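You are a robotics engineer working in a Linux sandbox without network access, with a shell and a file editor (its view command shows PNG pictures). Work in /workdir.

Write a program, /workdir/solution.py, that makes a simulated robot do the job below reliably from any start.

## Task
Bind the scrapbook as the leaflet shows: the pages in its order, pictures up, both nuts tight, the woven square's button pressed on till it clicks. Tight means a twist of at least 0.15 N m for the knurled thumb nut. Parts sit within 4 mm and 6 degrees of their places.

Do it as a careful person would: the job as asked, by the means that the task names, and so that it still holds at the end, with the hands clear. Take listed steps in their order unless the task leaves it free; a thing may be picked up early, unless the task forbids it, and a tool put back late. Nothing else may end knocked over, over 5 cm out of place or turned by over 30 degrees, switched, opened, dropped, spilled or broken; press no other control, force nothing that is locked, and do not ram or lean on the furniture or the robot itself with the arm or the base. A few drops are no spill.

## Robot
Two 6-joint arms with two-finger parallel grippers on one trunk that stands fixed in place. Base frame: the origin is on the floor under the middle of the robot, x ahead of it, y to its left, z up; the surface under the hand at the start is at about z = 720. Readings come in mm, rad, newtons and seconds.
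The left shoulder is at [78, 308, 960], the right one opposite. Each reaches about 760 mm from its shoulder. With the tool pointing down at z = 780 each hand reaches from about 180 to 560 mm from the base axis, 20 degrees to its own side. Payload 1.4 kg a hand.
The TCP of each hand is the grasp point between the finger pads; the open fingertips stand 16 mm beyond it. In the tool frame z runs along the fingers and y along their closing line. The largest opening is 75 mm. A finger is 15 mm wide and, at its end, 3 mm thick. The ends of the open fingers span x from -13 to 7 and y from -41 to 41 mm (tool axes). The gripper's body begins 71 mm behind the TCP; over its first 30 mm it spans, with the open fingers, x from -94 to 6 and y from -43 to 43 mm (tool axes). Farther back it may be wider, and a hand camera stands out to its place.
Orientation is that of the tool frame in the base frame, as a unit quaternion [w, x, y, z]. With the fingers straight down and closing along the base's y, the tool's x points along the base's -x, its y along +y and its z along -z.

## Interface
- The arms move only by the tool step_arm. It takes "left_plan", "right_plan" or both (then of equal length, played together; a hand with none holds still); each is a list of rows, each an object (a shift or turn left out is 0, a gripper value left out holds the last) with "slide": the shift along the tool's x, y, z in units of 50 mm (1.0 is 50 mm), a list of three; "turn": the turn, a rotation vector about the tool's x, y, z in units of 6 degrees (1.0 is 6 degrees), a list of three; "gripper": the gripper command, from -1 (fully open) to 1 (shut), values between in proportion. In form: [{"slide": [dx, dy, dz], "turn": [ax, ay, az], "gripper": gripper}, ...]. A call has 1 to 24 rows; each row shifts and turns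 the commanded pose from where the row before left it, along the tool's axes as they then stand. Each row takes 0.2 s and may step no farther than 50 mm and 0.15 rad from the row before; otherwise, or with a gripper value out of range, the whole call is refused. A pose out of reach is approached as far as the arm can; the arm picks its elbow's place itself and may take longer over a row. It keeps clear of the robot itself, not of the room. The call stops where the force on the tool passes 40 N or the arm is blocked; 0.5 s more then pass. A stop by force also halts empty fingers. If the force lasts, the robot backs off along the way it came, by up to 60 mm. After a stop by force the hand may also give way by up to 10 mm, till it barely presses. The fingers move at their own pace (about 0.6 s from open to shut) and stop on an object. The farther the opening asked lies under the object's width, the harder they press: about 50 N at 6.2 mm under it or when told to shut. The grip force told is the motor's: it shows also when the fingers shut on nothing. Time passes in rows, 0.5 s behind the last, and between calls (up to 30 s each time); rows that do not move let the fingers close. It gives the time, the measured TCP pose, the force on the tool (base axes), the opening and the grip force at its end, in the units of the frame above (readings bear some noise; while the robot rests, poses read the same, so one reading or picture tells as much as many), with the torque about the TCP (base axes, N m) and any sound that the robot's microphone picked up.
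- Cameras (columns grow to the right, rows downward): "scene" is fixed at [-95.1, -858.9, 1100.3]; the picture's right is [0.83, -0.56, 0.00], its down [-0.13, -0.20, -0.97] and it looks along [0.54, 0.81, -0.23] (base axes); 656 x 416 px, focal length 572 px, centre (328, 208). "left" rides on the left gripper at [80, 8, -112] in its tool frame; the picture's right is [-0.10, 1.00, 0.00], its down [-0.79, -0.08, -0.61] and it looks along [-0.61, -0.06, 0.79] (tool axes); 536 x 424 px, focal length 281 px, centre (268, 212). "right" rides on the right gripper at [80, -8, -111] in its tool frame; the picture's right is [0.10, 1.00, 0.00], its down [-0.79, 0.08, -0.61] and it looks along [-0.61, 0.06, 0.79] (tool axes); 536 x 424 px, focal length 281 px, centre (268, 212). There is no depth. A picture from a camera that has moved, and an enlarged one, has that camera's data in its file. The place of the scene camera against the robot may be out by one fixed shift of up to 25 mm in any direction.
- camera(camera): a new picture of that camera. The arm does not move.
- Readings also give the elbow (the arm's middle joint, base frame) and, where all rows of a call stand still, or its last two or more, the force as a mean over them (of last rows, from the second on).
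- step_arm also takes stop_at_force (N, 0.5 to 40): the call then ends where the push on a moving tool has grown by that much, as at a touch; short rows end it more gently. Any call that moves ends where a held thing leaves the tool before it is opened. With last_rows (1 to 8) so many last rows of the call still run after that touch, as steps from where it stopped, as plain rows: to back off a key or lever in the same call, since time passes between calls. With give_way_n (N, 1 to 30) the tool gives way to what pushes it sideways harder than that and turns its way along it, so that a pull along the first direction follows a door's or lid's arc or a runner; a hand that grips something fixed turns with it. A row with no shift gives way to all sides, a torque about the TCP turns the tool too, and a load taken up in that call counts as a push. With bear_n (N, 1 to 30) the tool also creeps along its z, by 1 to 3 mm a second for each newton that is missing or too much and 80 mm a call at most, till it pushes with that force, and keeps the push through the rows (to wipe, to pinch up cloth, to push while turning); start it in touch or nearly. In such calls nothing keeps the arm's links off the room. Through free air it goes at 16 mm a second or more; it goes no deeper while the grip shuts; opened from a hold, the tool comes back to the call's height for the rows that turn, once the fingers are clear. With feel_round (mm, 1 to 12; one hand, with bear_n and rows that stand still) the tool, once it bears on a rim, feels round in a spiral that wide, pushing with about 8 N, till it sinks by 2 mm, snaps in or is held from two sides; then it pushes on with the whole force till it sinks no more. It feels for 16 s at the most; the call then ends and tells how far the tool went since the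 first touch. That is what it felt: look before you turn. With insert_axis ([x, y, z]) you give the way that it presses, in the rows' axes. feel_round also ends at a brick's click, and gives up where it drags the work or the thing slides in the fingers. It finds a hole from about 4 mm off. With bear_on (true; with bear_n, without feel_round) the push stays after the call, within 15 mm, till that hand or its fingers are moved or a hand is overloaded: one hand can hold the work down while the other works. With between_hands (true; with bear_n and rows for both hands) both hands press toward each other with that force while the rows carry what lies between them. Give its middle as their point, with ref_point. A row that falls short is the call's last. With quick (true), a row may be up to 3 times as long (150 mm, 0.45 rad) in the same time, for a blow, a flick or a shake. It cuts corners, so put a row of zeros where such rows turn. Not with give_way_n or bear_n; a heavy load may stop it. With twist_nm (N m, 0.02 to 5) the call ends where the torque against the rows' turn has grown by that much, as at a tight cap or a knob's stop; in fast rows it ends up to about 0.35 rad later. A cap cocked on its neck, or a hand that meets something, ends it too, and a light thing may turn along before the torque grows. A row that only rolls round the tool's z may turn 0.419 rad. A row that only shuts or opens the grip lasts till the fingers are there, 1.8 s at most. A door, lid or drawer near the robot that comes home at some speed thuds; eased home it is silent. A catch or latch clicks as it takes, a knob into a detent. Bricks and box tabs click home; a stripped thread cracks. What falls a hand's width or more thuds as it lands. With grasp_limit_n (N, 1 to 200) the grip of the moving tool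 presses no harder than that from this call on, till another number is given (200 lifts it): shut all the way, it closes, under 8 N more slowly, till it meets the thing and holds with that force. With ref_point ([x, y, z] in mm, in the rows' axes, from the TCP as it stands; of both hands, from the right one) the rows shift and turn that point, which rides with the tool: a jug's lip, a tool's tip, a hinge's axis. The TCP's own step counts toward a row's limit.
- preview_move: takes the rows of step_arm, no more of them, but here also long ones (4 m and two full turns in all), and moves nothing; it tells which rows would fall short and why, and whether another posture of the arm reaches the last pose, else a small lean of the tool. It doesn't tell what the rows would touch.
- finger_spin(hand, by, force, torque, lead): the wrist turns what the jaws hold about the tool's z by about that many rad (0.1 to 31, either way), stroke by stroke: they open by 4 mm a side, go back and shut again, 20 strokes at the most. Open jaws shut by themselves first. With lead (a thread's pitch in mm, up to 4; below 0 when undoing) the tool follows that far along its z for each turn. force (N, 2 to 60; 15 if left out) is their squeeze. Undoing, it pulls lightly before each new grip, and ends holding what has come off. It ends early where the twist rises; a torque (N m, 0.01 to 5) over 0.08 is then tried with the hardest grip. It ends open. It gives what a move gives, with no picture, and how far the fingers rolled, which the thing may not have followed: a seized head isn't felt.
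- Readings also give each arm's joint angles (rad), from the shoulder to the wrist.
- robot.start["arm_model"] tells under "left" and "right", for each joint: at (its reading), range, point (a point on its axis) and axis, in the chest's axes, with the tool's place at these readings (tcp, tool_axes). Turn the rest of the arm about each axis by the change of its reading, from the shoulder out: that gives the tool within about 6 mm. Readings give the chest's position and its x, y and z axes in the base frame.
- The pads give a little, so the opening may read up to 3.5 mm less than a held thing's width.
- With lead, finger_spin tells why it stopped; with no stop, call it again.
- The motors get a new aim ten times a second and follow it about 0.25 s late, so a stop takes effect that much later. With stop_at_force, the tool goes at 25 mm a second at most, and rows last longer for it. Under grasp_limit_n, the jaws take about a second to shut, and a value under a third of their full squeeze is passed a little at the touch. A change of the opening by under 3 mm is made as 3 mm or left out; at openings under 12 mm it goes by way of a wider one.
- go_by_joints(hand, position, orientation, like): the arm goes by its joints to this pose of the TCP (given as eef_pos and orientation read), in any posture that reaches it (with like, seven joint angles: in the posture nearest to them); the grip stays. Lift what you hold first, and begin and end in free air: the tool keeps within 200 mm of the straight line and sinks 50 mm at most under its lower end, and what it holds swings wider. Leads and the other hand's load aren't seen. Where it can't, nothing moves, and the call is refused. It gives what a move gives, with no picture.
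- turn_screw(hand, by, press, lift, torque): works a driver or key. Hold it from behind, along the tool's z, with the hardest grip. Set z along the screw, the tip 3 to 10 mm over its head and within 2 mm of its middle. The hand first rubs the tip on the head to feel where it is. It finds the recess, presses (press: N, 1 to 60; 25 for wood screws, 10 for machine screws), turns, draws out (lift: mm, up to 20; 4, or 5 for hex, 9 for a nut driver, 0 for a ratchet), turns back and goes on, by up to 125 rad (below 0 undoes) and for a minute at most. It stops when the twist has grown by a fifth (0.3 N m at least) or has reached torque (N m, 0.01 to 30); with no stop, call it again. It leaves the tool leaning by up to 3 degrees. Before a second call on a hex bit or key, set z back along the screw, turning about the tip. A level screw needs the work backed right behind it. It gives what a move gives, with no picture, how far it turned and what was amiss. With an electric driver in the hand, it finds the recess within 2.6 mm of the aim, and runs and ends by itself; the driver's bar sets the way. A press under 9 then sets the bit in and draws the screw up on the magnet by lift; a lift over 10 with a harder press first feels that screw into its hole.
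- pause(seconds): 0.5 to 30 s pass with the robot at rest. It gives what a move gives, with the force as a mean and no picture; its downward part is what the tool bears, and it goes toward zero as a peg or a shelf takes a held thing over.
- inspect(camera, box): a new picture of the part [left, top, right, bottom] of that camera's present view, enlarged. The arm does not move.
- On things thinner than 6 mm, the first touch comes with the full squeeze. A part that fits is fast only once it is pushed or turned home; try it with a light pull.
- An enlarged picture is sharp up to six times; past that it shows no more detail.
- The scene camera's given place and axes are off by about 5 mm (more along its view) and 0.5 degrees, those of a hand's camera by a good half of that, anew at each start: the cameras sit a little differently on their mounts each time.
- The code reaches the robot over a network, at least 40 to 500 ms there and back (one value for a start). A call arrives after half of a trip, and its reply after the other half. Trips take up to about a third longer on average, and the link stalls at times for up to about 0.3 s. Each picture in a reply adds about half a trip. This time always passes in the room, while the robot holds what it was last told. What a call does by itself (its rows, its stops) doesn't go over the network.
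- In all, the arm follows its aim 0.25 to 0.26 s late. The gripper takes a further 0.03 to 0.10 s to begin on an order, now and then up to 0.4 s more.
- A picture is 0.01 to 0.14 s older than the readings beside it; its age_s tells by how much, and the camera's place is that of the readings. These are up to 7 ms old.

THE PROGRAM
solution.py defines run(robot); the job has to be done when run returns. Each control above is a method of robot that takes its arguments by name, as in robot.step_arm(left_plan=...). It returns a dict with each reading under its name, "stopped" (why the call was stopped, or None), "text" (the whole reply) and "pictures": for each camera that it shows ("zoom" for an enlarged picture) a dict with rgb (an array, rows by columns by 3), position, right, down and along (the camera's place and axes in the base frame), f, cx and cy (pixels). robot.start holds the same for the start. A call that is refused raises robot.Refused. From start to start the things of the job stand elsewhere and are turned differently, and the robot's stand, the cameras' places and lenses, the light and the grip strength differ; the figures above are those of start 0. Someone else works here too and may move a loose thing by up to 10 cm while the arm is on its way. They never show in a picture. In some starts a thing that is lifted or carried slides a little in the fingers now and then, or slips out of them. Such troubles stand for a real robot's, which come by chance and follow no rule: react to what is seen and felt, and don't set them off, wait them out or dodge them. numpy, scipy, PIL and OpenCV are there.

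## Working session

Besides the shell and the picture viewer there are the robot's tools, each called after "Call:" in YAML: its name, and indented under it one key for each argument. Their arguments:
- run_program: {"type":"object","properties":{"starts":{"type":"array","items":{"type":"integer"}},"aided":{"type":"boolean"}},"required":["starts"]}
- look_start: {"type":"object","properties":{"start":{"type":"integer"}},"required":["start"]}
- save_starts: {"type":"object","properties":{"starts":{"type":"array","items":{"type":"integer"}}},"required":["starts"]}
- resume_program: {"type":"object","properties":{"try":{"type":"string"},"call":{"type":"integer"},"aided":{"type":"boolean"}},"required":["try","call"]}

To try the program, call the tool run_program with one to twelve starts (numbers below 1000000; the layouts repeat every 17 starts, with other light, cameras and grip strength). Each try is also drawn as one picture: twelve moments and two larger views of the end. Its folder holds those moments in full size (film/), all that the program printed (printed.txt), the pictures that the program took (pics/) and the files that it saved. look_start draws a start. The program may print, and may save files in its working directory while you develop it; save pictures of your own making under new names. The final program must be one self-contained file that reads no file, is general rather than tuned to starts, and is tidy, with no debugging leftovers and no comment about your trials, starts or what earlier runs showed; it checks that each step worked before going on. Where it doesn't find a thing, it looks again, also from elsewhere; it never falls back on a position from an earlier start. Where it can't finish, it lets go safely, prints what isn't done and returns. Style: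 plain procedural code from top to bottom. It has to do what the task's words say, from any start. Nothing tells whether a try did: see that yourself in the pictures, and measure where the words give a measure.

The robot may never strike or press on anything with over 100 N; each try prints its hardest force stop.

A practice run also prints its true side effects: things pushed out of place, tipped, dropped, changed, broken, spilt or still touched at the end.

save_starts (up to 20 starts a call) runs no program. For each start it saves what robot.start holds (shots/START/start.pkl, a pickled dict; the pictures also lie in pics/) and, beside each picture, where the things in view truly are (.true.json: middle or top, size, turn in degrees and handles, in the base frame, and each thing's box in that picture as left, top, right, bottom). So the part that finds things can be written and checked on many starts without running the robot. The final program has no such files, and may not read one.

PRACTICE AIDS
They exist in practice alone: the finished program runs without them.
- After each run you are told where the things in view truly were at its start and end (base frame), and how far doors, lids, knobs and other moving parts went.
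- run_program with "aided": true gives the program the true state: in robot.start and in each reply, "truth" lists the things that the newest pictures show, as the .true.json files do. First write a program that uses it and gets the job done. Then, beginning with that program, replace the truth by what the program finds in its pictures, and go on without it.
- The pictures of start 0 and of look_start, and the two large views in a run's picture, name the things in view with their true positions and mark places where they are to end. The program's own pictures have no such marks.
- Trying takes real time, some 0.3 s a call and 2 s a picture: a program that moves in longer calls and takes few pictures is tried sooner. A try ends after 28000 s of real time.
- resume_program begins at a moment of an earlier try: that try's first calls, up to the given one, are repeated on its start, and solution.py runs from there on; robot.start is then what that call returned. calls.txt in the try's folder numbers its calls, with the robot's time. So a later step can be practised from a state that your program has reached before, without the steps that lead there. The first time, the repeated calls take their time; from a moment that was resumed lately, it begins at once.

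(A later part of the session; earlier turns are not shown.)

```bash
cd /workdir && cat src/s3_vision.py src/s4_calib.py
```

```text
# ---------------------------------------------------------------- pictures

# hue and its tolerance in degrees, and the least saturation
COLOURS = {"teal": (180, 24, 0.3), "wood": (36, 13, 0.2), "brass": (42, 13, 0.45), "thread": (40, 16, 0.3),
           "pink": (322, 35, 0.13), "red": (359, 13, 0.45), "orange": (26, 12, 0.42), "yellow": (49, 13, 0.35),
           "green": (118, 35, 0.25), "purple": (267, 25, 0.25)}


def likeness(rgb, colour):
    """From 0 to 1: how well white-balanced pixels fit a colour of the kit."""
    hue, saturation, value = np.moveaxis(cv2.cvtColor(np.float32(rgb), cv2.COLOR_RGB2HSV), -1, 0)
    lit = np.clip((value - 12) / 15, 0, 1)
    if colour == "grey":
        return lit * np.clip((0.24 - saturation) / 0.1, 0, 1)
    middle, tolerance, least = COLOURS[colour]
    off = np.abs((hue - middle + 180) % 360 - 180)
    return lit * np.clip(3 - 2.5 * off / tolerance, 0, 1) * np.clip(0.5 + (saturation - least) / 0.12, 0, 1)


def white_balance(rgb):
    """Gains that make the room's greys grey."""
    pixels, gains = rgb[::4, ::4].reshape(-1, 3).astype(float), np.ones(3)
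    pixels = pixels[(pixels.min(1) > 40) & (pixels.max(1) < 235)]
    for spread in (0.35, 0.2, 0.12):
        even = pixels * gains
        greys = pixels[np.ptp(even, axis=1) < spread * even.max(1)]
        if len(greys) > 100:
            gains = 1 / np.median(greys / greys.mean(1, keepdims=True), axis=0)
    return gains


def true_camera(hand, read):
    """The true pose of a hand's camera at these joint readings."""
    arm = world.arms[hand]
    return tool_at(hand, read + joint_errors(hand, read)) @ arm.mount @ arm.lens


def take(hand, around=None):
    """A picture of a hand's camera: all that it sees, or enlarged to the points `around`."""
    arm, angles = world.arms[hand], motor_angles(hand)
    if around is None:
        shot = world.robot.camera(camera=hand)["pictures"][hand]
        arm.balance = white_balance(shot["rgb"])
    else:
        whole = world.robot.start["pictures"][hand]
        size = np.array(whole["rgb"].shape[1::-1])
        lens = SimpleNamespace(pose=true_camera(hand, angles), f=whole["f"], centre=[whole["cx"], whole["cy"]])
        pixels = project(lens, around)
        span = size * np.clip((np.ptp(pixels, axis=0) / size).max(), 1 / 5, 1)
        corner = np.clip((pixels.min(0) + pixels.max(0) - span) / 2, 0, size - span)
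        box = [int(edge) for edge in (*corner, *(corner + span))]
        shot = world.robot.inspect(camera=hand, box=box)["pictures"]["zoom"]
    read = solve(hand, arm.base @ read_camera(shot) @ inv(arm.mount), angles, True)
    picture = SimpleNamespace(hand=hand, read=read, pose=true_camera(hand, read), f=shot["f"],
                              centre=[shot["cx"], shot["cy"]], rgb=np.float32(shot["rgb"] * arm.balance))
    picture.open = unhidden(picture)
    return picture


def project(picture, points):
    local = (points - picture.pose[:3, 3]) @ picture.pose[:3, :3]
    return picture.f * local[..., :2] / np.maximum(local[..., 2:], 1) + picture.centre


def on_plane(picture, pixels, height):
    """The points at this height that pixels show."""
    rays = np.c_[(pixels - np.array(picture.centre)) / picture.f, np.ones(len(pixels))] @ picture.pose[:3, :3].T
    return picture.pose[:3, 3] + rays * (height - picture.pose[2, 3]) / np.minimum(rays[:, 2:], -0.05)


def pixels_at(image, places):
    """An image's values at a table of places; nought outside it."""
    places = np.float32(np.clip(places - 0.5, -9, 9999))
    return cv2.remap(image, places[..., 0], places[..., 1], cv2.INTER_LINEAR)


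def unhidden(picture):
    """1 where the robot doesn't hide the view."""
    mask = np.ones(picture.rgb.shape[:2], np.float32)
    for hand in HANDS:
        spheres = arm_spheres(hand, joints(hand), width(hand))
        fingers = spheres[:2 * len(FINGER)].reshape(2, -1, 4)
        for group in [*fingers, *spheres[2 * len(FINGER):, None]]:
            depth = (group[:, :3] - picture.pose[:3, 3]) @ picture.pose[:3, 2]
            if (depth > group[:, 3] + 15).all():
                ring = circle(1, 10) @ picture.pose[:3, :2].T
                rim = project(picture, group[:, None, :3] + group[:, None, 3:] * ring).reshape(-1, 2)
                cv2.fillConvexPoly(mask, cv2.convexHull(np.int32(np.clip(rim, -3e4, 3e4))), 0)
    return mask


# ---------------------------------------------------------------- shapes and their fit to pictures

def circle(radius, count):
    angles = (np.arange(count) + 0.5) * 2 * np.pi / count
    return radius * np.c_[np.cos(angles), np.sin(angles)]


def edge(colour, points, normals, top, bottom, contrast=0.03):
    """Points along the rim of a flat part between two heights, with the directions that lead out of the part."""
    count = len(points)
    return SimpleNamespace(colour=colour, points=np.c_[points, np.full(count, top)], contrast=contrast,
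                           normals=np.c_[normals, np.zeros(count)], depth=top - bottom, radii=None)


def rod(colour, diameter, top, bottom, middle):
    """The two flanks of an upright rod."""
    heights = np.repeat(np.arange(bottom, top, 0.75), 2)
    return SimpleNamespace(colour=colour, points=np.c_[np.tile(middle, (len(heights), 1)), heights], contrast=0.03,
                           radii=np.resize([diameter / 2, -diameter / 2], len(heights)))


def portion(part, keep):
    """Those points of a rim for which keep(x, y) holds."""
    chosen = keep(*part.points[:, :2].T)
    return SimpleNamespace(**{**vars(part), "points": part.points[chosen], "normals": part.normals[chosen]})


def oblong(colour, size, top, bottom, middle=(0, 0), corner=2.0, spacing=3.0):
    points, normals = [], []
    for axis, side in product((0, 1), (-1, 1)):
        reach = size[1 - axis] / 2 - corner
        for along in np.linspace(-reach, reach, int(2 * reach / spacing) + 2):
            points.append(np.roll([side * size[axis] / 2, along], axis) + middle)
            normals.append(np.roll([side, 0], axis))
    return edge(colour, points, normals, top, bottom)


def disc(colour, diameter, top, bottom, middle=(0, 0), count=48, contrast=0.03):
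    """The rim of a disc or, with a diameter below nought, of a hole."""
    return edge(colour, circle(diameter / 2, count) + middle, circle(1, count), top, bottom, contrast)


def outline(part, pose, eye):
    """The points of a part that bound it as seen from `eye`, and the ways across that outline."""
    points, up = placed(pose, part.points), pose[:3, 2]
    if part.radii is not None:
        across = np.cross(points - eye, up) * part.radii[:, None]
        across /= norm(across, axis=1, keepdims=True)
        return points + across * np.abs(part.radii)[:, None], across
    normals = part.normals @ pose[:3, :3].T
    across = np.cross(points - eye, np.cross(up, normals))
    across *= np.sign((across * normals).sum(1, keepdims=True) + 1e-9) / norm(across, axis=1, keepdims=True)
    return points - np.outer(across @ up < 0, up) * part.depth, across


def profiles(part, pose, picture, reach):
    """How clearly a picture shows a part's outline, up to `reach` mm beside each point of it that may be seen.

    Gives the points, the ways across the outline, the offsets along these ways and a table of clearness.
    """
    points, across = outline(part, pose, picture.pose[:3, 3])
    rays = points - picture.pose[:3, 3]
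    pixel = max(np.median(rays @ picture.pose[:3, 2]), 40) / picture.f
    half = int(reach / pixel) + 6
    spots = points[:, None] + across[:, None] * (np.arange(-half, half + 1) * pixel)[:, None]
    along = pixel * np.cross(across, rays / norm(rays, axis=1, keepdims=True))[:, None]
    profile = np.mean([pixels_at(picture.rgb, project(picture, spots + side * along)) for side in (-1.3, 0, 1.3)], axis=0)
    profile = cv2.blur(profile, (2, 1), anchor=(0, 0))[:, :-1]
    seen = pixels_at(picture.open, project(picture, spots))[:, :-1] > 0.9
    slope = norm(np.diff(profile, axis=1), axis=2) / (profile[:, 1:].max(2) + profile[:, :-1].max(2) + 40)
    clear = slope[:, 3:-3] * seen[:, 1:-6] * seen[:, 6:-1]
    if part.colour in COLOURS:
        like = cv2.blur(likeness(profile, part.colour), (3, 1))
        clear *= like[:, 1:-6] * (1 - 0.85 * like[:, 6:-1])
    keep = seen[:, half - 3] & seen[:, half + 2]
    return points[keep], across[keep], np.arange(4 - half, half - 3) * pixel, clear[keep], slope[keep]


def trace(part, pose, picture, reach):
    """For each point of a part's outline: the point, the way across, where along it the outline shows, how clearly."""
    points, across, offsets, clear, slope = profiles(part, pose, picture, reach)
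    pixel = offsets[1] - offsets[0]
    best = (clear * np.exp(-0.5 * (offsets / (reach + 2 * pixel)) ** 2)).argmax(1)
    rows = np.arange(len(best))
    near = slope[rows[:, None], best[:, None] + 3 + np.arange(-2, 3)] ** 2 + 1e-12
    found = offsets[best] + pixel * (near @ np.arange(-2, 3)) / near.sum(1)
    return points, across, found, np.clip(clear[rows, best] / part.contrast, 0, 1)


def line_up(shape, pose, picture, reach):
    """The pose shifted across the view, by up to `reach` mm, to where the whole outline shows best."""
    ray = placed(pose, shape[0].points.mean(0)) - picture.pose[:3, 3]
    steps = np.array(list(product(np.linspace(-reach, reach, 61), repeat=2)))
    shifts = steps[norm(steps, axis=1) <= reach] @ np.linalg.svd(ray[None])[2][1:]
    scores = np.zeros(len(shifts))
    for part in shape:
        _, across, offsets, clear, _ = profiles(part, pose, picture, reach + 1)
        if len(clear):
            pixel = offsets[1] - offsets[0]
            clear = cv2.GaussianBlur(np.float32(clear / (clear + 0.03)), (0, 1), max(0.3, reach / 20) / pixel)
            columns = np.clip(np.rint((across @ shifts.T - offsets[0]) / pixel).astype(int), 0, len(offsets) - 1)
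            scores += np.take_along_axis(clear, columns, 1).sum(0)
    return shift(*shifts[scores.argmax()]) @ pose


def fit(shape, pose, pictures, spread, reach):
    """Fits a shape's pose to its outline in the pictures.

    `spread` tells how far the pose may be off in each of its own six directions (mm, degrees). Gives the pose and
    the share of the outline that bears it out.
    """
    weights = 1 / np.r_[spread[:3], np.radians(spread[3:])] ** 2
    guess = pose
    for reach in np.geomspace(reach, 0.8, 5):
        traces = [trace(part, pose, picture, reach) for part in shape for picture in pictures]
        points, across, found, clear = (np.concatenate(column) for column in zip(*traces))
        slopes = np.c_[across @ pose[:3, :3], np.cross(points - pose[:3, 3], across) @ pose[:3, :3]]
        away, change = gap(np.eye(4), inv(guess) @ pose), np.zeros(6)
        for scale in np.geomspace(reach, reach / 4, 5):
            trust = 4 * clear / (1 + ((found - slopes @ change) / scale) ** 2) ** 2
            change = np.linalg.solve(slopes.T * trust @ slopes + np.diag(weights),
                                     slopes.T * trust @ found - weights * away)
        pose = pose @ step(change)
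    return pose, ((clear > 0.3) & (np.abs(found - slopes @ change) < 0.6)).sum() / (len(found) + 15)


def grid(origin, xs, ys, yaws=(0,), pose=np.eye(4)):
    """Poses of a part that stands like `pose`, shifted and turned in the frame `origin`."""
    turned = np.array([turn(z=yaw) @ pose for yaw in yaws])
    poses = np.tile(turned, (len(xs) * len(ys), 1, 1))
    poses[:, :2, 3] += np.repeat(list(product(xs, ys)), len(yaws), axis=0)
    return origin @ poses


def scan(shape, poses, picture, inset=1.5):
    """From 0 to 1 for each pose: how well the picture shows the shape there."""
    rgb, shape = cv2.blur(picture.rgb, (2, 2)), [part for part in shape if part.colour]
    colours = {part.colour for part in shape}
    layers = {colour: np.dstack([rgb, likeness(rgb, colour)]) for colour in colours}
    scores = np.zeros(len(poses))
    middles = project(picture, placed(np.eye(4), poses[:, :3, :3] @ shape[0].points.mean(0) + poses[:, :3, 3]))
    in_view = np.flatnonzero((np.abs(middles - np.array(rgb.shape[1::-1]) / 2) < np.array(rgb.shape[1::-1]) / 2 + 30).all(1))
    for chosen in np.array_split(in_view, len(in_view) // 20000 + 1) if len(in_view) else []:
        total, seen, count = 0, 0, 0
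        for part in shape:
            every = slice(None, None, max(1, len(part.points) // 20))
            points, normals = part.points[every], inset * part.normals[every]
            places = [project(picture, spots @ poses[chosen, :3, :3].swapaxes(1, 2) + poses[chosen, None, :3, 3])
                      for spots in (points - normals, points + normals, points + normals - [0, 0, part.depth])]
            inner, *outers = (pixels_at(layers[part.colour], spots) for spots in places)
            contrast = np.max([np.clip(12 * norm(inner[..., :3] - outer[..., :3], axis=2)
                                       / (inner[..., :3].max(2) + outer[..., :3].max(2) + 40), 0, 1)
                               * (1 - 0.7 * outer[..., 3] * (part.colour != "grey")) for outer in outers], axis=0)
            visible = pixels_at(picture.open, places[0]) * pixels_at(picture.open, places[1])
            total, seen, count = total + (inner[..., 3] * contrast * visible).sum(1), seen + visible.sum(1), count + len(points)
        scores[chosen] = total / np.maximum(seen, 0.75 * count)
    return scores


def peaks(poses, scores, least, spacing=12):
    """The best poses that lie apart from each other, with their scores."""
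    found = []
    for index in np.argsort(-scores)[:np.count_nonzero(scores > least)]:
        if all(norm(poses[index, :3, 3] - pose[:3, 3]) > spacing for pose, _ in found):
            found.append((poses[index], scores[index]))
    return found

# ---------------------------------------------------------------- the book and the arms' errors

TABLE = 720.0
BOOK_HEIGHT = 18.0
HOLES = [(-28, 0), (28, 0)]
SPINE = shift(y=52.2)  # midway between the posts, in the book's frame
TIP = 37.8
RACK_TOP = 7.0
LEAFLET = shift(154, 0, -BOOK_HEIGHT) @ turn(y=26)  # its foot in the book's frame, with z up its face
BACK_COVER = oblong("teal", (96, 133), 0, -2.8, corner=16)
BOOK = [BACK_COVER, oblong("wood", (110.2, 147.2), -4.7, -17.3, corner=23),
        portion(oblong("wood", (110.2, 147.2), 0.85, -17.3, spacing=2), lambda x, y: (abs(x) > 39) & (abs(y) > 57.5)),
        *(rod("thread", 5, 36.5, 28.5, np.add(hole, SPINE[:2, 3])) for hole in HOLES)]


def sight_book(picture):
    """Where a picture shows the bare back cover, or None."""
    mask = np.uint8(likeness(cv2.blur(picture.rgb, (3, 3)), "teal") > 0.5)
    best = None
    for contour in cv2.findContours(mask, cv2.RETR_EXTERNAL, cv2.CHAIN_APPROX_NONE)[0]:
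        if cv2.contourArea(contour) < 1200:
            continue
        points = np.float32(on_plane(picture, contour[:, 0] + 0.5, TABLE + BOOK_HEIGHT)[:, :2])
        middle, size, yaw = cv2.minAreaRect(points)
        if size[0] > size[1]:
            size, yaw = size[::-1], yaw + 90
        inside = cv2.drawContours(np.zeros_like(mask), [contour], 0, 1, -1) > 0
        if np.abs(np.log(np.divide(size, (96, 133)))).max() > 0.3 or mask[inside].mean() < 0.93:
            continue
        pose = shift(*middle, TABLE + BOOK_HEIGHT) @ turn(z=(yaw + 90) % 180 - 90)
        pose, _ = fit([BACK_COVER], pose, [picture], (30, 30, 30, 6, 6, 6), 14)
        pose, share = fit([BACK_COVER], pose, [picture], (30, 30, 30, 6, 6, 6), 3)
        rim = project(picture, placed(pose, BACK_COVER.points + 2.5 * BACK_COVER.normals - [0, 0, 3]))[None]
        if share > 0.6 and likeness(pixels_at(picture.rgb, rim), "wood").mean() > 0.4 and (not best or share > best[1]):
            best = pose, share
    return best and best[0]


def note_furniture():
    """Notes what stands round the jig."""
    foot = world.book @ shift(z=-BOOK_HEIGHT)
    put_box("jig", foot, (-56, -75, 0), (56, 75, 19))
    for post in HOLES:
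        put_box(post, world.book @ SPINE @ shift(*post), (-3, -3, 0), (3, 3, 40))
    put_box("rack", foot, (-120, -283, 0), (128, -167, 25))
    put_box("pages", foot, (-105, -275, 0), (115, -175, 150))
    put_box("spacer stand", foot, (2, 109, 0), (78, 321, 14))
    put_box("square's plate", foot, (-110, 245, 0), (-40, 315, 3))
    put_box("square stand", foot, (-104, 251, 0), (-46, 309, 19))
    put_box("leaflet", world.book @ LEAFLET, (-6, -220, 0), (190, world.leaflet_end + 8, 300))
    put_box("other kit", foot, (-200, -700, 0), (400, -345, 140))


def calibrate(sightings):
    """Finds the arms' errors and the book's pose that agree with all sightings of the book."""
    usual = np.repeat([0.04, 0.04, 0.003, 2.5, 0.006, 4, 0.01], 3)

    def misses(values):
        world.book = shift(*values[42:44], TABLE + BOOK_HEIGHT) @ turn(z=values[44])
        for hand, errors in zip(HANDS, values[:42].reshape(2, -1) * usual):
            arm = world.arms[hand]
            arm.offsets, arm.give, arm.lens = errors[:6], errors[6:9] + [0, 0, 0.004], step(errors[9:15])
            arm.base = shift(*arm.points[0]) @ step(errors[15:]) @ shift(*-arm.points[0])
        gaps = [gap(world.book, true_camera(hand, read) @ seen) for hand, read, seen in sightings]
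        return np.r_[(gaps / np.array([0.7, 0.7, 0.7, 0.004, 0.004, 0.003])).ravel(), values[:42]]

    first = np.r_[world.errors, world.book[:2, 3], heading(world.book)]
    values = least_squares(misses, first, loss="soft_l1", f_scale=2, xtol=1e-4, ftol=1e-4).x
    world.errors, world.misses = values[:42], misses(values)[:-42].reshape(-1, 6)
    note_furniture()


def find_book():
    """Looks over the table from high up till a hand's camera shows the back cover."""
    for x, y in ((400, 60), (400, -120), (500, 60), (500, -120), (330, 250), (330, -300)):
        hand = "left" if y > 0 else "right"
        base = world.arms[hand].points[0]
        azimuth = np.degrees(np.arctan2(y - base[1], x - base[0]))
        pose = shift(x, y, TABLE) @ turn(z=azimuth) @ shift(-130, 0, 270) @ turn(y=-12) @ DOWN
        angles = solve(hand, pose)
        if angles is not None and ease(hand, angles) > 0 and travel(hand, angles, FULL_OPENING):
            book = sight_book(take(hand))
            if book is not None:
                world.book = shift(*book[:2, 3], TABLE + BOOK_HEIGHT) @ turn(z=heading(book))
                note_furniture()
                return True
    return False


def learn_arms():
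    """Looks at the back cover in many postures of each arm, to learn how far the arms' readings are off."""
    sightings = []
    for hand in HANDS:
        park(OTHER[hand])
        tried, count = [], 0
        for margin, distances, wanted in ((55, (300,), 2), (25, (220, 290, 380), 9)):
            world.margin = margin
            views = [angles for angles, camera in viewpoints(hand, world.book[:3, 3], distances)
                     if camera[2, 3] - world.book[2, 3] > 0.68 * norm(gap(camera, world.book)[:3])]
            while views and count < wanted:
                views.sort(key=lambda angles: min([norm((angles - other) * np.sqrt(LEVER)) for other in tried] or [-norm(angles[4:] - [1.57, 0])]))
                tried.append(views.pop())
                if not travel(hand, tried[-1], FULL_OPENING):
                    continue
                book = sight_book(take(hand))
                if book is None or norm(gap(book, world.book)[:3]) > 90:
                    continue
                close = take(hand, placed(book, 1.25 * BACK_COVER.points))
                book, share = fit(BOOK, book, [close], (15, 15, 15, 4, 4, 4), 2.5)
                if share > 0.6:
                    sightings.append((hand, close.read, inv(close.pose) @ book))
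                    count += 1
                    calibrate(sightings)
        if count < 5:
            return False
    world.margin = 14
    return True


def find_leaflet_end():
    """Finds where the white leaflet ends on the left, since things may lie close beside it."""
    ys = np.arange(120, 290)
    face = placed(world.book @ LEAFLET, [[(0, y, z) for y in ys] for z in range(4, 30, 3)])
    for offset in ((-130, 0, 230), (-90, 90, 230)):
        if look("left", face[::8, ::24].reshape(-1, 3), np.array(offset)):
            picture = take("left")
            places = project(picture, face)
            light = np.log(pixels_at(picture.rgb, places).min(2).max(0) + 10)
            light[pixels_at(picture.open, places).min(0) < 1] = np.nan
            fall = np.nan_to_num(np.convolve(light, np.repeat([-1, 1], 8) / 8, "valid"))
            note("leaflet", fall.max(), ys[8 + fall.argmax()], np.isnan(light).mean())
            if fall.max() > 0.3:
                world.leaflet_end = ys[8 + fall.argmax()]
                return note_furniture()


def begin(robot):
    world.robot, world.reading, world.boxes, world.margin = robot, robot.start, {}, 30
    world.errors, world.sounds, world.leaflet_end = np.zeros(42), "", 255
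    world.stack, world.cover, world.nuts, world.astray = 1.6, None, 0, None
    world.arms = {hand: make_arm(hand) for hand in HANDS}
    for hand in HANDS:
        aim_here(hand)
    put_box("table", np.eye(4), (150, -900, 600), (1000, 900, TABLE))
    put_box("loose things", np.eye(4), (150, -900, 600), (1000, 900, TABLE + 20))
    put_box("platform", np.eye(4), (-60, -400, 780), (182, 400, 862))
    put_box("pages", np.eye(4), (200, -700, TABLE), (800, 100, 870))
```

```bash
cd /workdir && cat src/s5_parts.py src/s6_hold.py
```

```text
# ---------------------------------------------------------------- the parts and where to look for them

# A part's frame lies on its underside, midway between its holes or in its middle, with the book's axes once bound.
PAGES = ("red", "orange", "yellow", "green", "purple")
FORE_EDGE = -114.4
UPRIGHT = turn(z=90) @ turn(x=-90)  # how pages stand in the rack: holes down, picture toward the robot


def holes(colour, top):
    return [disc(colour, -6.6, top, 0, hole, 24) for hole in HOLES]


def page_shape(colour):
    tab = 36 - 18 * PAGES.index(colour)
    block = oblong(colour, (66.2, 79.7), 2, 5, (0, -64))
    block.normals *= -1
    return [portion(oblong(colour, (90, 125.1), 2, 0, (0, FORE_EDGE + 62.55)),
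                    lambda x, y: (y > FORE_EDGE + 1) | (abs(x - tab) > 10)),
            portion(oblong(colour, (16, 18), 2, 0, (tab, FORE_EDGE - 9), 3, 2), lambda x, y: y < FORE_EDGE - 1),
            block, *holes(colour, 2)]


SHAPES = {
    **{colour: page_shape(colour) for colour in PAGES},
    "cover": [oblong("teal", (96, 133), 3, 0, (0, -SPINE[1, 3])), *holes("teal", 3)],
    "spacer": [oblong("grey", (90, 16), 3, 0, spacing=2), oblong(None, (90, 16), 3, 3, spacing=2),
               *(disc("grey", -6.6, 3, 3, hole, 32) for hole in HOLES)],
    "nut": [disc("brass", 25, 12, 3, count=20), disc("brass", -5.4, 12, 12, count=12),
            disc(None, 25, 12, 3), disc(None, 25, 12, 12), disc(None, -5.4, 12, 12, count=40)],
    "square": [oblong("pink", (10.4, 10.4), 3, 3, (10.4 * i, 10.4 * j), 1.5, 4)
               for i, j in product(range(-2, 3), repeat=2) if (i + j) % 2 == 0 and (i or j)],
    "button": [disc("wood", 24.4, 9.1, 0), disc(None, 24.4, 9.1, 9.1, count=24)]}
ROUND = ("nut", "button")
TABLE_SPOTS = ((-105, -30), (105, -50), (-105, 130), (110, 130), (-100, 290), (150, 290), (260, 300), (0, -125), (-180, -130))


def points_of(shape):
    return np.vstack([part.points for part in shape])


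def around(shape, pose, border=8.0):
    """The corners of a box round a shape."""
    points = points_of(shape)
    return placed(pose, list(product(*zip(points.min(0) - border, points.max(0) + border))))


def find_in_rack(kind):
    """The pose of a page or of the front cover in the rack, or None."""
    shape = [portion(part, lambda x, y: y < -90) for part in SHAPES[kind][:2]] if kind in PAGES else SHAPES[kind][:1]
    poses = grid(world.book @ shift(z=-1), np.arange(-140, 150, 1.5), np.arange(-245, -204, 2), pose=UPRIGHT)
    views = [(-10, (-150, 0, 230)), (60, (-150, 0, 230)), (-80, (-150, 0, 230)), (0, (-110, -90, 230))]
    for x, offset in views if kind in PAGES else [(110, (-220, 0, 150)), *views]:
        if not look("right", placed(world.book, [[x, -270, 110], [x, -180, 110]]), np.array(offset)):
            continue
        for pose, score in peaks(poses, scan(shape, poses, take("right")), 0.4)[:2]:
            close = take("right", around(shape, pose))
            pose, share = fit(shape, pose, [close], (5, 1.5, 5, 2, 2, 1), 4)
            note(kind, "score %.2f share %.2f" % (score, share), (inv(world.book) @ pose)[:3, 3])
            if share > 0.45:
                return pose
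    return None


def look_down(x, y):
    """Brings a camera over a spot of the table, given in the book's frame. Gives its hand, or None."""
    ring = placed(world.book @ shift(x, y), np.c_[circle(50, 8), np.zeros(8)])
    hands = sorted(HANDS, key=lambda hand: norm(world.arms[hand].points[1] - ring.mean(0)))
    return next((hand for hand in hands if look(hand, ring, np.array([-40, 0, 260]))), None)


def find_lying(kind, poses, spots, least):
    """The pose of a part that lies level in one of the poses, looked for over these spots; or None."""
    shape = SHAPES[kind]
    for spot in spots:
        hand = look_down(*spot)
        if hand is None:
            continue
        for pose, score in peaks(poses, scan(shape, poses, take(hand)), 0.5)[:4]:
            close = take(hand, around(shape, pose, 15))
            pose, share = fit(shape, line_up(shape, pose, close, 5), [close], (5, 5, 1.5, 0.5, 0.5, 5), 2)
            note(kind, "score %.2f share %.2f" % (score, share), gap(world.book, pose) * [1, 1, 1, 57, 57, 57])
            if share > least:
                return level(pose)
    return None


def likeliest_first(spots):
    """Spots to look at: where a part was lost, that spot and then the nearest."""
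    if world.astray is None:
        return spots
    lost = placed(inv(world.book), world.astray)[:2]
    return [lost, *sorted(spots, key=lambda spot: norm(spot - lost))]


def find_loose(kind):
    """The pose of a nut or of the button on the table or, once it was lost, also on the book or the rack; or None."""
    poses = [grid(world.book @ shift(z=-BOOK_HEIGHT), np.arange(-270, 350, 2), np.arange(-270, 370, 2))]
    if world.astray is not None:
        poses += [grid(world.book @ shift(z=world.stack + 1), np.arange(-44, 45, 2), np.arange(-62, 63, 2)), on_peg(8)[None],
                  grid(world.book @ shift(0, -225, RACK_TOP), np.arange(-116, 125, 2), np.arange(-54, 55, 2))]
    poses = np.vstack(poses)
    poses = poses[clearance(poses[:, :3, 3] + [0, 0, 10]) > 6]
    return find_lying(kind, poses, likeliest_first(TABLE_SPOTS), 0.73 if kind == "nut" else 0.63)


# ---------------------------------------------------------------- holding a part under the other hand's eye

TILTS = (10, 15, 20, 25, 30, 35, 40, 45)
YAWS = np.arange(-130, 131, 10)


def note_held(hand, kind, pose):
    """Notes where in the hand a part is."""
    arm = world.arms[hand]
    arm.held = inv(tool(hand)) @ pose
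    arm.load = placed(arm.held, points_of(SHAPES[kind])[::4])


def holds(hand):
    """Whether a hand has a part. Where it has lost one, that is noted as astray."""
    arm = world.arms[hand]
    if arm.load is not None and width(hand) < 0.3 * arm.grasped:
        note("LOST", hand, width(hand), arm.grasped)
        arm.load, world.astray = None, tool(hand)[:3, 3]
    return arm.load is not None


def close_on(hand, kind, pose, size, force=200):
    """Shuts the fingers on a part that is `size` mm across, and notes it as held if they come to that."""
    world.arms[hand].grasped = grip(hand, 0, force)
    note("  grip", kind, width(hand), world.reading[hand + "_gripper_force"])
    if not max(size - 4.5, 0.3 * size) < width(hand) < size + 2.5:
        return False
    note_held(hand, kind, pose)
    world.astray = None
    return True


def let_go(hand, opening, rise=45):
    aim_here(hand)
    grip(hand, opening)
    world.arms[hand].load = None
    glide(hand, within_reach(hand, shift(z=rise) @ tool(hand)), 7)


def holding(hand, pose):
    """The tool's pose at which the held part has this pose."""
    return pose @ inv(world.arms[hand].held)


def open_book(eye):
    """The outline of the posts and, where the pile doesn't hide them from the eye, of the back cover and the jig."""
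    def shows(x, y):
        way = np.linspace(0, (world.stack + 8) / eye[2], 8)[:, None]
        return ~((abs(x + way * (eye[0] - x)) < 47.5) & (abs(y + way * (eye[1] - y)) < 66)).any(0)

    return [portion(part, shows) for part in BOOK[:3]] + BOOK[3:]


def closed_book(eye):
    """The outline of the covers. Where the back one shows beyond the front one, it stands in for it.

    Once the nuts are on, what counts is the front cover's peg: then it does so only where the two merge.
    """
    front = SimpleNamespace(**vars(SHAPES["cover"][0]))
    front.points = placed(inv(world.book) @ world.cover, front.points)
    beyond = [((eye - part.points) * part.normals).sum(1) * world.stack / (eye[2] - world.stack) for part in (front, BACK_COVER)]
    merged = [(0 < gaps) & (gaps < (10 if world.nuts == 2 else np.inf)) for gaps in beyond]
    return [portion(front, lambda x, y: ~merged[0]), portion(BACK_COVER, lambda x, y: merged[1])]


def take_bearings(hand):
    """Finds, by the book's outline, how far the pose of a hand's camera is off. False if the book doesn't show."""
    bare = world.cover is None
    picture = take(hand, around(BOOK, world.book, 3) if bare else around(SHAPES["cover"], world.cover, 8))
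    eye = placed(inv(world.book), picture.pose[:3, 3])
    shape = [part for part in (open_book if bare else closed_book)(eye) if len(part.points)]
    seen, share = fit(shape, world.book, [picture], (2, 2, 2 if bare else 1, 0.5, 0.5, 0.6), 4 if bare else 6)
    world.correction = world.book @ inv(seen) if share > 0.2 else np.eye(4)
    note("  bearings %.2f" % share, hand, eye.round(), gap(world.book, seen) * [1, 1, 1, 57, 57, 57])
    return share > 0.2


def watch(hand, worker, points):
    """Sets a camera up to watch the points over the book."""
    points = np.vstack([points, placed(world.book, points_of(BOOK)[::6])])
    offset = (-30, 150, 200) if hand == "left" else (20, -150, 190)
    if not look(hand, points, np.array(offset), np.vstack([worker, spheres_now(OTHER[hand])])):
        return False
    take(hand)
    return take_bearings(hand)


def close_up(hand, shape, pose, border):
    """An enlarged picture of a shape by the camera whose bearings were taken last."""
    picture = take(hand, around(shape, inv(world.correction) @ pose, border))
    picture.pose = world.correction @ picture.pose
    return picture


def observe(hand, shape, guesses, spread, reach):
    """A part's pose near one of the guesses as a hand's camera shows it, and the share of its outline that is seen."""
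    picture = close_up(hand, shape, guesses[0], 4 + reach)
    best = None
    for guess in guesses:
        for start in (line_up(shape, guess, picture, reach), guess):
            pose, share = fit(shape, start, [picture], spread, max(1.2, reach / 4))
            if best is None or share > best[1] + 0.03:
                best = pose, share
    return best


def measure(hand, kind, reach):
    """The pose of the held part, or None: as the other hand's camera shows it or, on the closed book, the hand's own.

    The part may have slid and turned between the pads, but it keeps flat to them.
    """
    held, eye = world.arms[hand].held, OTHER[hand] if world.cover is None else hand
    if not holds(hand):
        return None
    if eye == hand:
        take_bearings(hand)
    shape, spread = SHAPES[kind], np.r_[2, 2, 2, 0.7 + 3 * np.abs(held[1, :3])]
    pose, share = observe(eye, shape, [tool(hand) @ held], spread, reach)
    if share < (0.65 if kind == "button" else 0.74):
        note("  doubt %.2f" % share, gap(np.eye(4), inv(world.book @ SPINE) @ pose) * [1, 1, 1, 57.3, 57.3, 57.3])
        slips = [tool(hand) @ shift(z=8) @ turn(y=slip) @ shift(z=-8) @ held for slip in sorted(range(-30, 31, 6), key=abs)]
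        slipped, better = observe(eye, shape, slips, spread, 14)
        if better > share + 0.03:
            pose, share = slipped, better
    note("  seen %.2f" % share, gap(np.eye(4), inv(world.book @ SPINE) @ pose) * [1, 1, 1, 57.3, 57.3, 57.3], "moved", gap(tool(hand) @ held, pose)[:3])
    if share < 0.58:
        return None
    note_held(hand, kind, pose)
    return pose


def dip(hand, pose, sink):
    """Lifts the tool and lowers it through a pose to `sink` mm below, every joint coming from the same side each time."""
    now = joints(hand)
    high, near, low = (solve(hand, shift(z=z) @ pose, now, True) for z in (11, 3.5, -sink))
    if np.abs(high - now).max() > 0.25 or apart(arm_spheres(hand, low), spheres_now(OTHER[hand])) < 0:
        return False
    back = near - np.where(low >= near, 1, -1) * np.maximum(np.abs(near - high), 3 / LEVER)
    stops, rows = [now, high, back, back, near, near, low], [3, 1, 1, 4, 1, 7]
    return follow(hand, np.vstack([np.linspace(a, b, n + 1)[1:] for a, b, n in zip(stops, stops[1:], rows)]))


def thread_on(hand, kind, seat, sink, near=0.0):
    """Lowers the held part from the pose `seat`, where it meets the tips, by `sink` mm onto them.

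    Where it lands more than `near` mm beside them and doesn't sink, the next dip makes up for the miss.
    """
    arm, enough = world.arms[hand], 4.5 if world.cover is None else 3
    for radius in (0.6, 0.9, 1.2):
        glide(hand, holding(hand, shift(z=14) @ seat), 6)
        if measure(hand, kind, 9) is None or measure(hand, kind, 3) is None:
            return False
        held, lead = arm.held, np.zeros(6)
        for count, aside in enumerate([(0, 0), (0, 0), (0, 0), *circle(radius, 5), *circle(2 * radius, 8)[::-1]]):
            aim = shift(*aside) @ seat
            if not dip(hand, moved(aim, lead) @ inv(held), sink):
                return False
            pose = measure(hand, kind, 5)
            if pose is not None and 1.6 < seat[2, 3] - pose[2, 3] < max(enough, 0.6 * sink):
                glide(hand, holding(hand, shift(z=-sink) @ seat), 1.5, force=(0, 0, -1.5))
                pose = measure(hand, kind, 5)
            if pose is None:
                return False
            note("  dip", count, np.array(aside), lead[[0, 1, 5]] * [1, 1, 57], np.array(world.reading[hand + "_contact_force"]))
            if seat[2, 3] - pose[2, 3] > enough or norm(gap(seat, pose)[:2]) < near:
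                return True
            if norm(gap(held, arm.held) * [1, 1, 1, 40, 40, 40]) > 5:
                break
            lead += np.clip(gap(pose, aim) * [1, 1, 0, 0, 0, 1] * (0.8 if count == 0 else 0.5), -2.2, 2.2)
    return False


def wobble(hand, pose, force):
    """Bears down at a pose of the tool and rubs by 2 mm to all sides."""
    angles = joints(hand)
    for x, y in [*circle(2, 5)[[0, 2, 4, 1, 3]], (0, 0)]:
        follow(hand, [solve(hand, shift(x, y) @ pose, angles, True)] * 3, force=(0, 0, -force))
        note("  rub", gap(pose, tool(hand))[:3], world.reading[hand + "_contact_force"])


def pinch(tilt, below):
    """The tool's pose on a part: closing along the part's y, leaning toward its x, the tips `below` its underside."""
    return shift(z=-below) @ turn(y=-tilt) @ DOWN @ shift(-7 if tilt > 8 else -2, 0, -16)


def suits(hand, pose, opening):
    """Above nought where the open hand can stand at a pose and somewhat over it; 1 at the best."""
    postures = [solve(hand, shift(z=z) @ pose) for z in (0, 40)]
    if any(angles is None for angles in postures):
        return -1
    fingers, body = np.split(arm_spheres(hand, postures[0], opening), [2 * len(FINGER)])
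    below = placed(pose, [2, 0, 16]) - np.outer([0, 4, 8], [0, 0, 1])
    under = [name for name in world.boxes if box_distances(below, set(world.boxes) - {name}).min() < 0]
    return min(*(ease(hand, angles) for angles in postures), room(fingers, under) / 10, (room(body, ["loose things"]) - 5) / 30)


def best_yaw(hand, poses, hold, opening, yaws=YAWS):
    """How well a part can be gripped in all its poses at best, and the yaw by which they are turned for that."""
    return max((min(suits(hand, pose @ turn(z=yaw) @ hold, opening) for pose in poses) - abs(yaw) / 1e4, yaw) for yaw in yaws)


def reach_for(hand, kind, pose, hold, opening):
    """Brings the tool to the pose `hold` on a lying part, as that shows from close by. Gives the part's pose, or None."""
    shape = SHAPES[kind]
    if not travel(hand, solve(hand, shift(z=40) @ pose @ hold), opening, within=1.5):
        return None
    take(hand)
    close = take(hand, around(shape, pose, 12))
    seen, share = fit(shape, line_up(shape, pose, close, 8), [close], (4, 4, 2, 0.5, 0.5, 2), 1.5)
    note("  near %.2f" % share, gap(pose, seen) * [1, 1, 1, 57, 57, 57])
    if share > (0.45 if kind in ROUND else 0.6):
        pose = moved(pose, gap(pose, seen) * [1, 1, 1, 0, 0, 1])
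    else:
        sight = np.linspace(placed(pose, [0, 0, 5]), close.pose[:3, 3], 50)
        if box_distances(sight, set(world.boxes) - {"jig", "book"}).min() > 4:  # else the book hides it from here
            return None
    glide(hand, shift(z=14) @ pose @ hold, 7, within=2)
    glide(hand, pose @ hold, 3, within=1.5)
    return pose


def pick_up(hand, kind, pose, hold, size, force):
    """Takes a lying part, `size` mm across, with the tool at the pose `hold` on it."""
    pose = reach_for(hand, kind, pose, hold, size + 14)
    if pose is None:
        return False
    if not close_on(hand, kind, pose, size, force):
        let_go(hand, size + 14)
        return False
    glide(hand, shift(z=50) @ pose @ hold, 7)
    return holds(hand)


def from_above(hand):
    """Whether a hand holds its part by the edges, and not by the faces."""
    return abs(world.arms[hand].held[1, 2]) < 0.5
```

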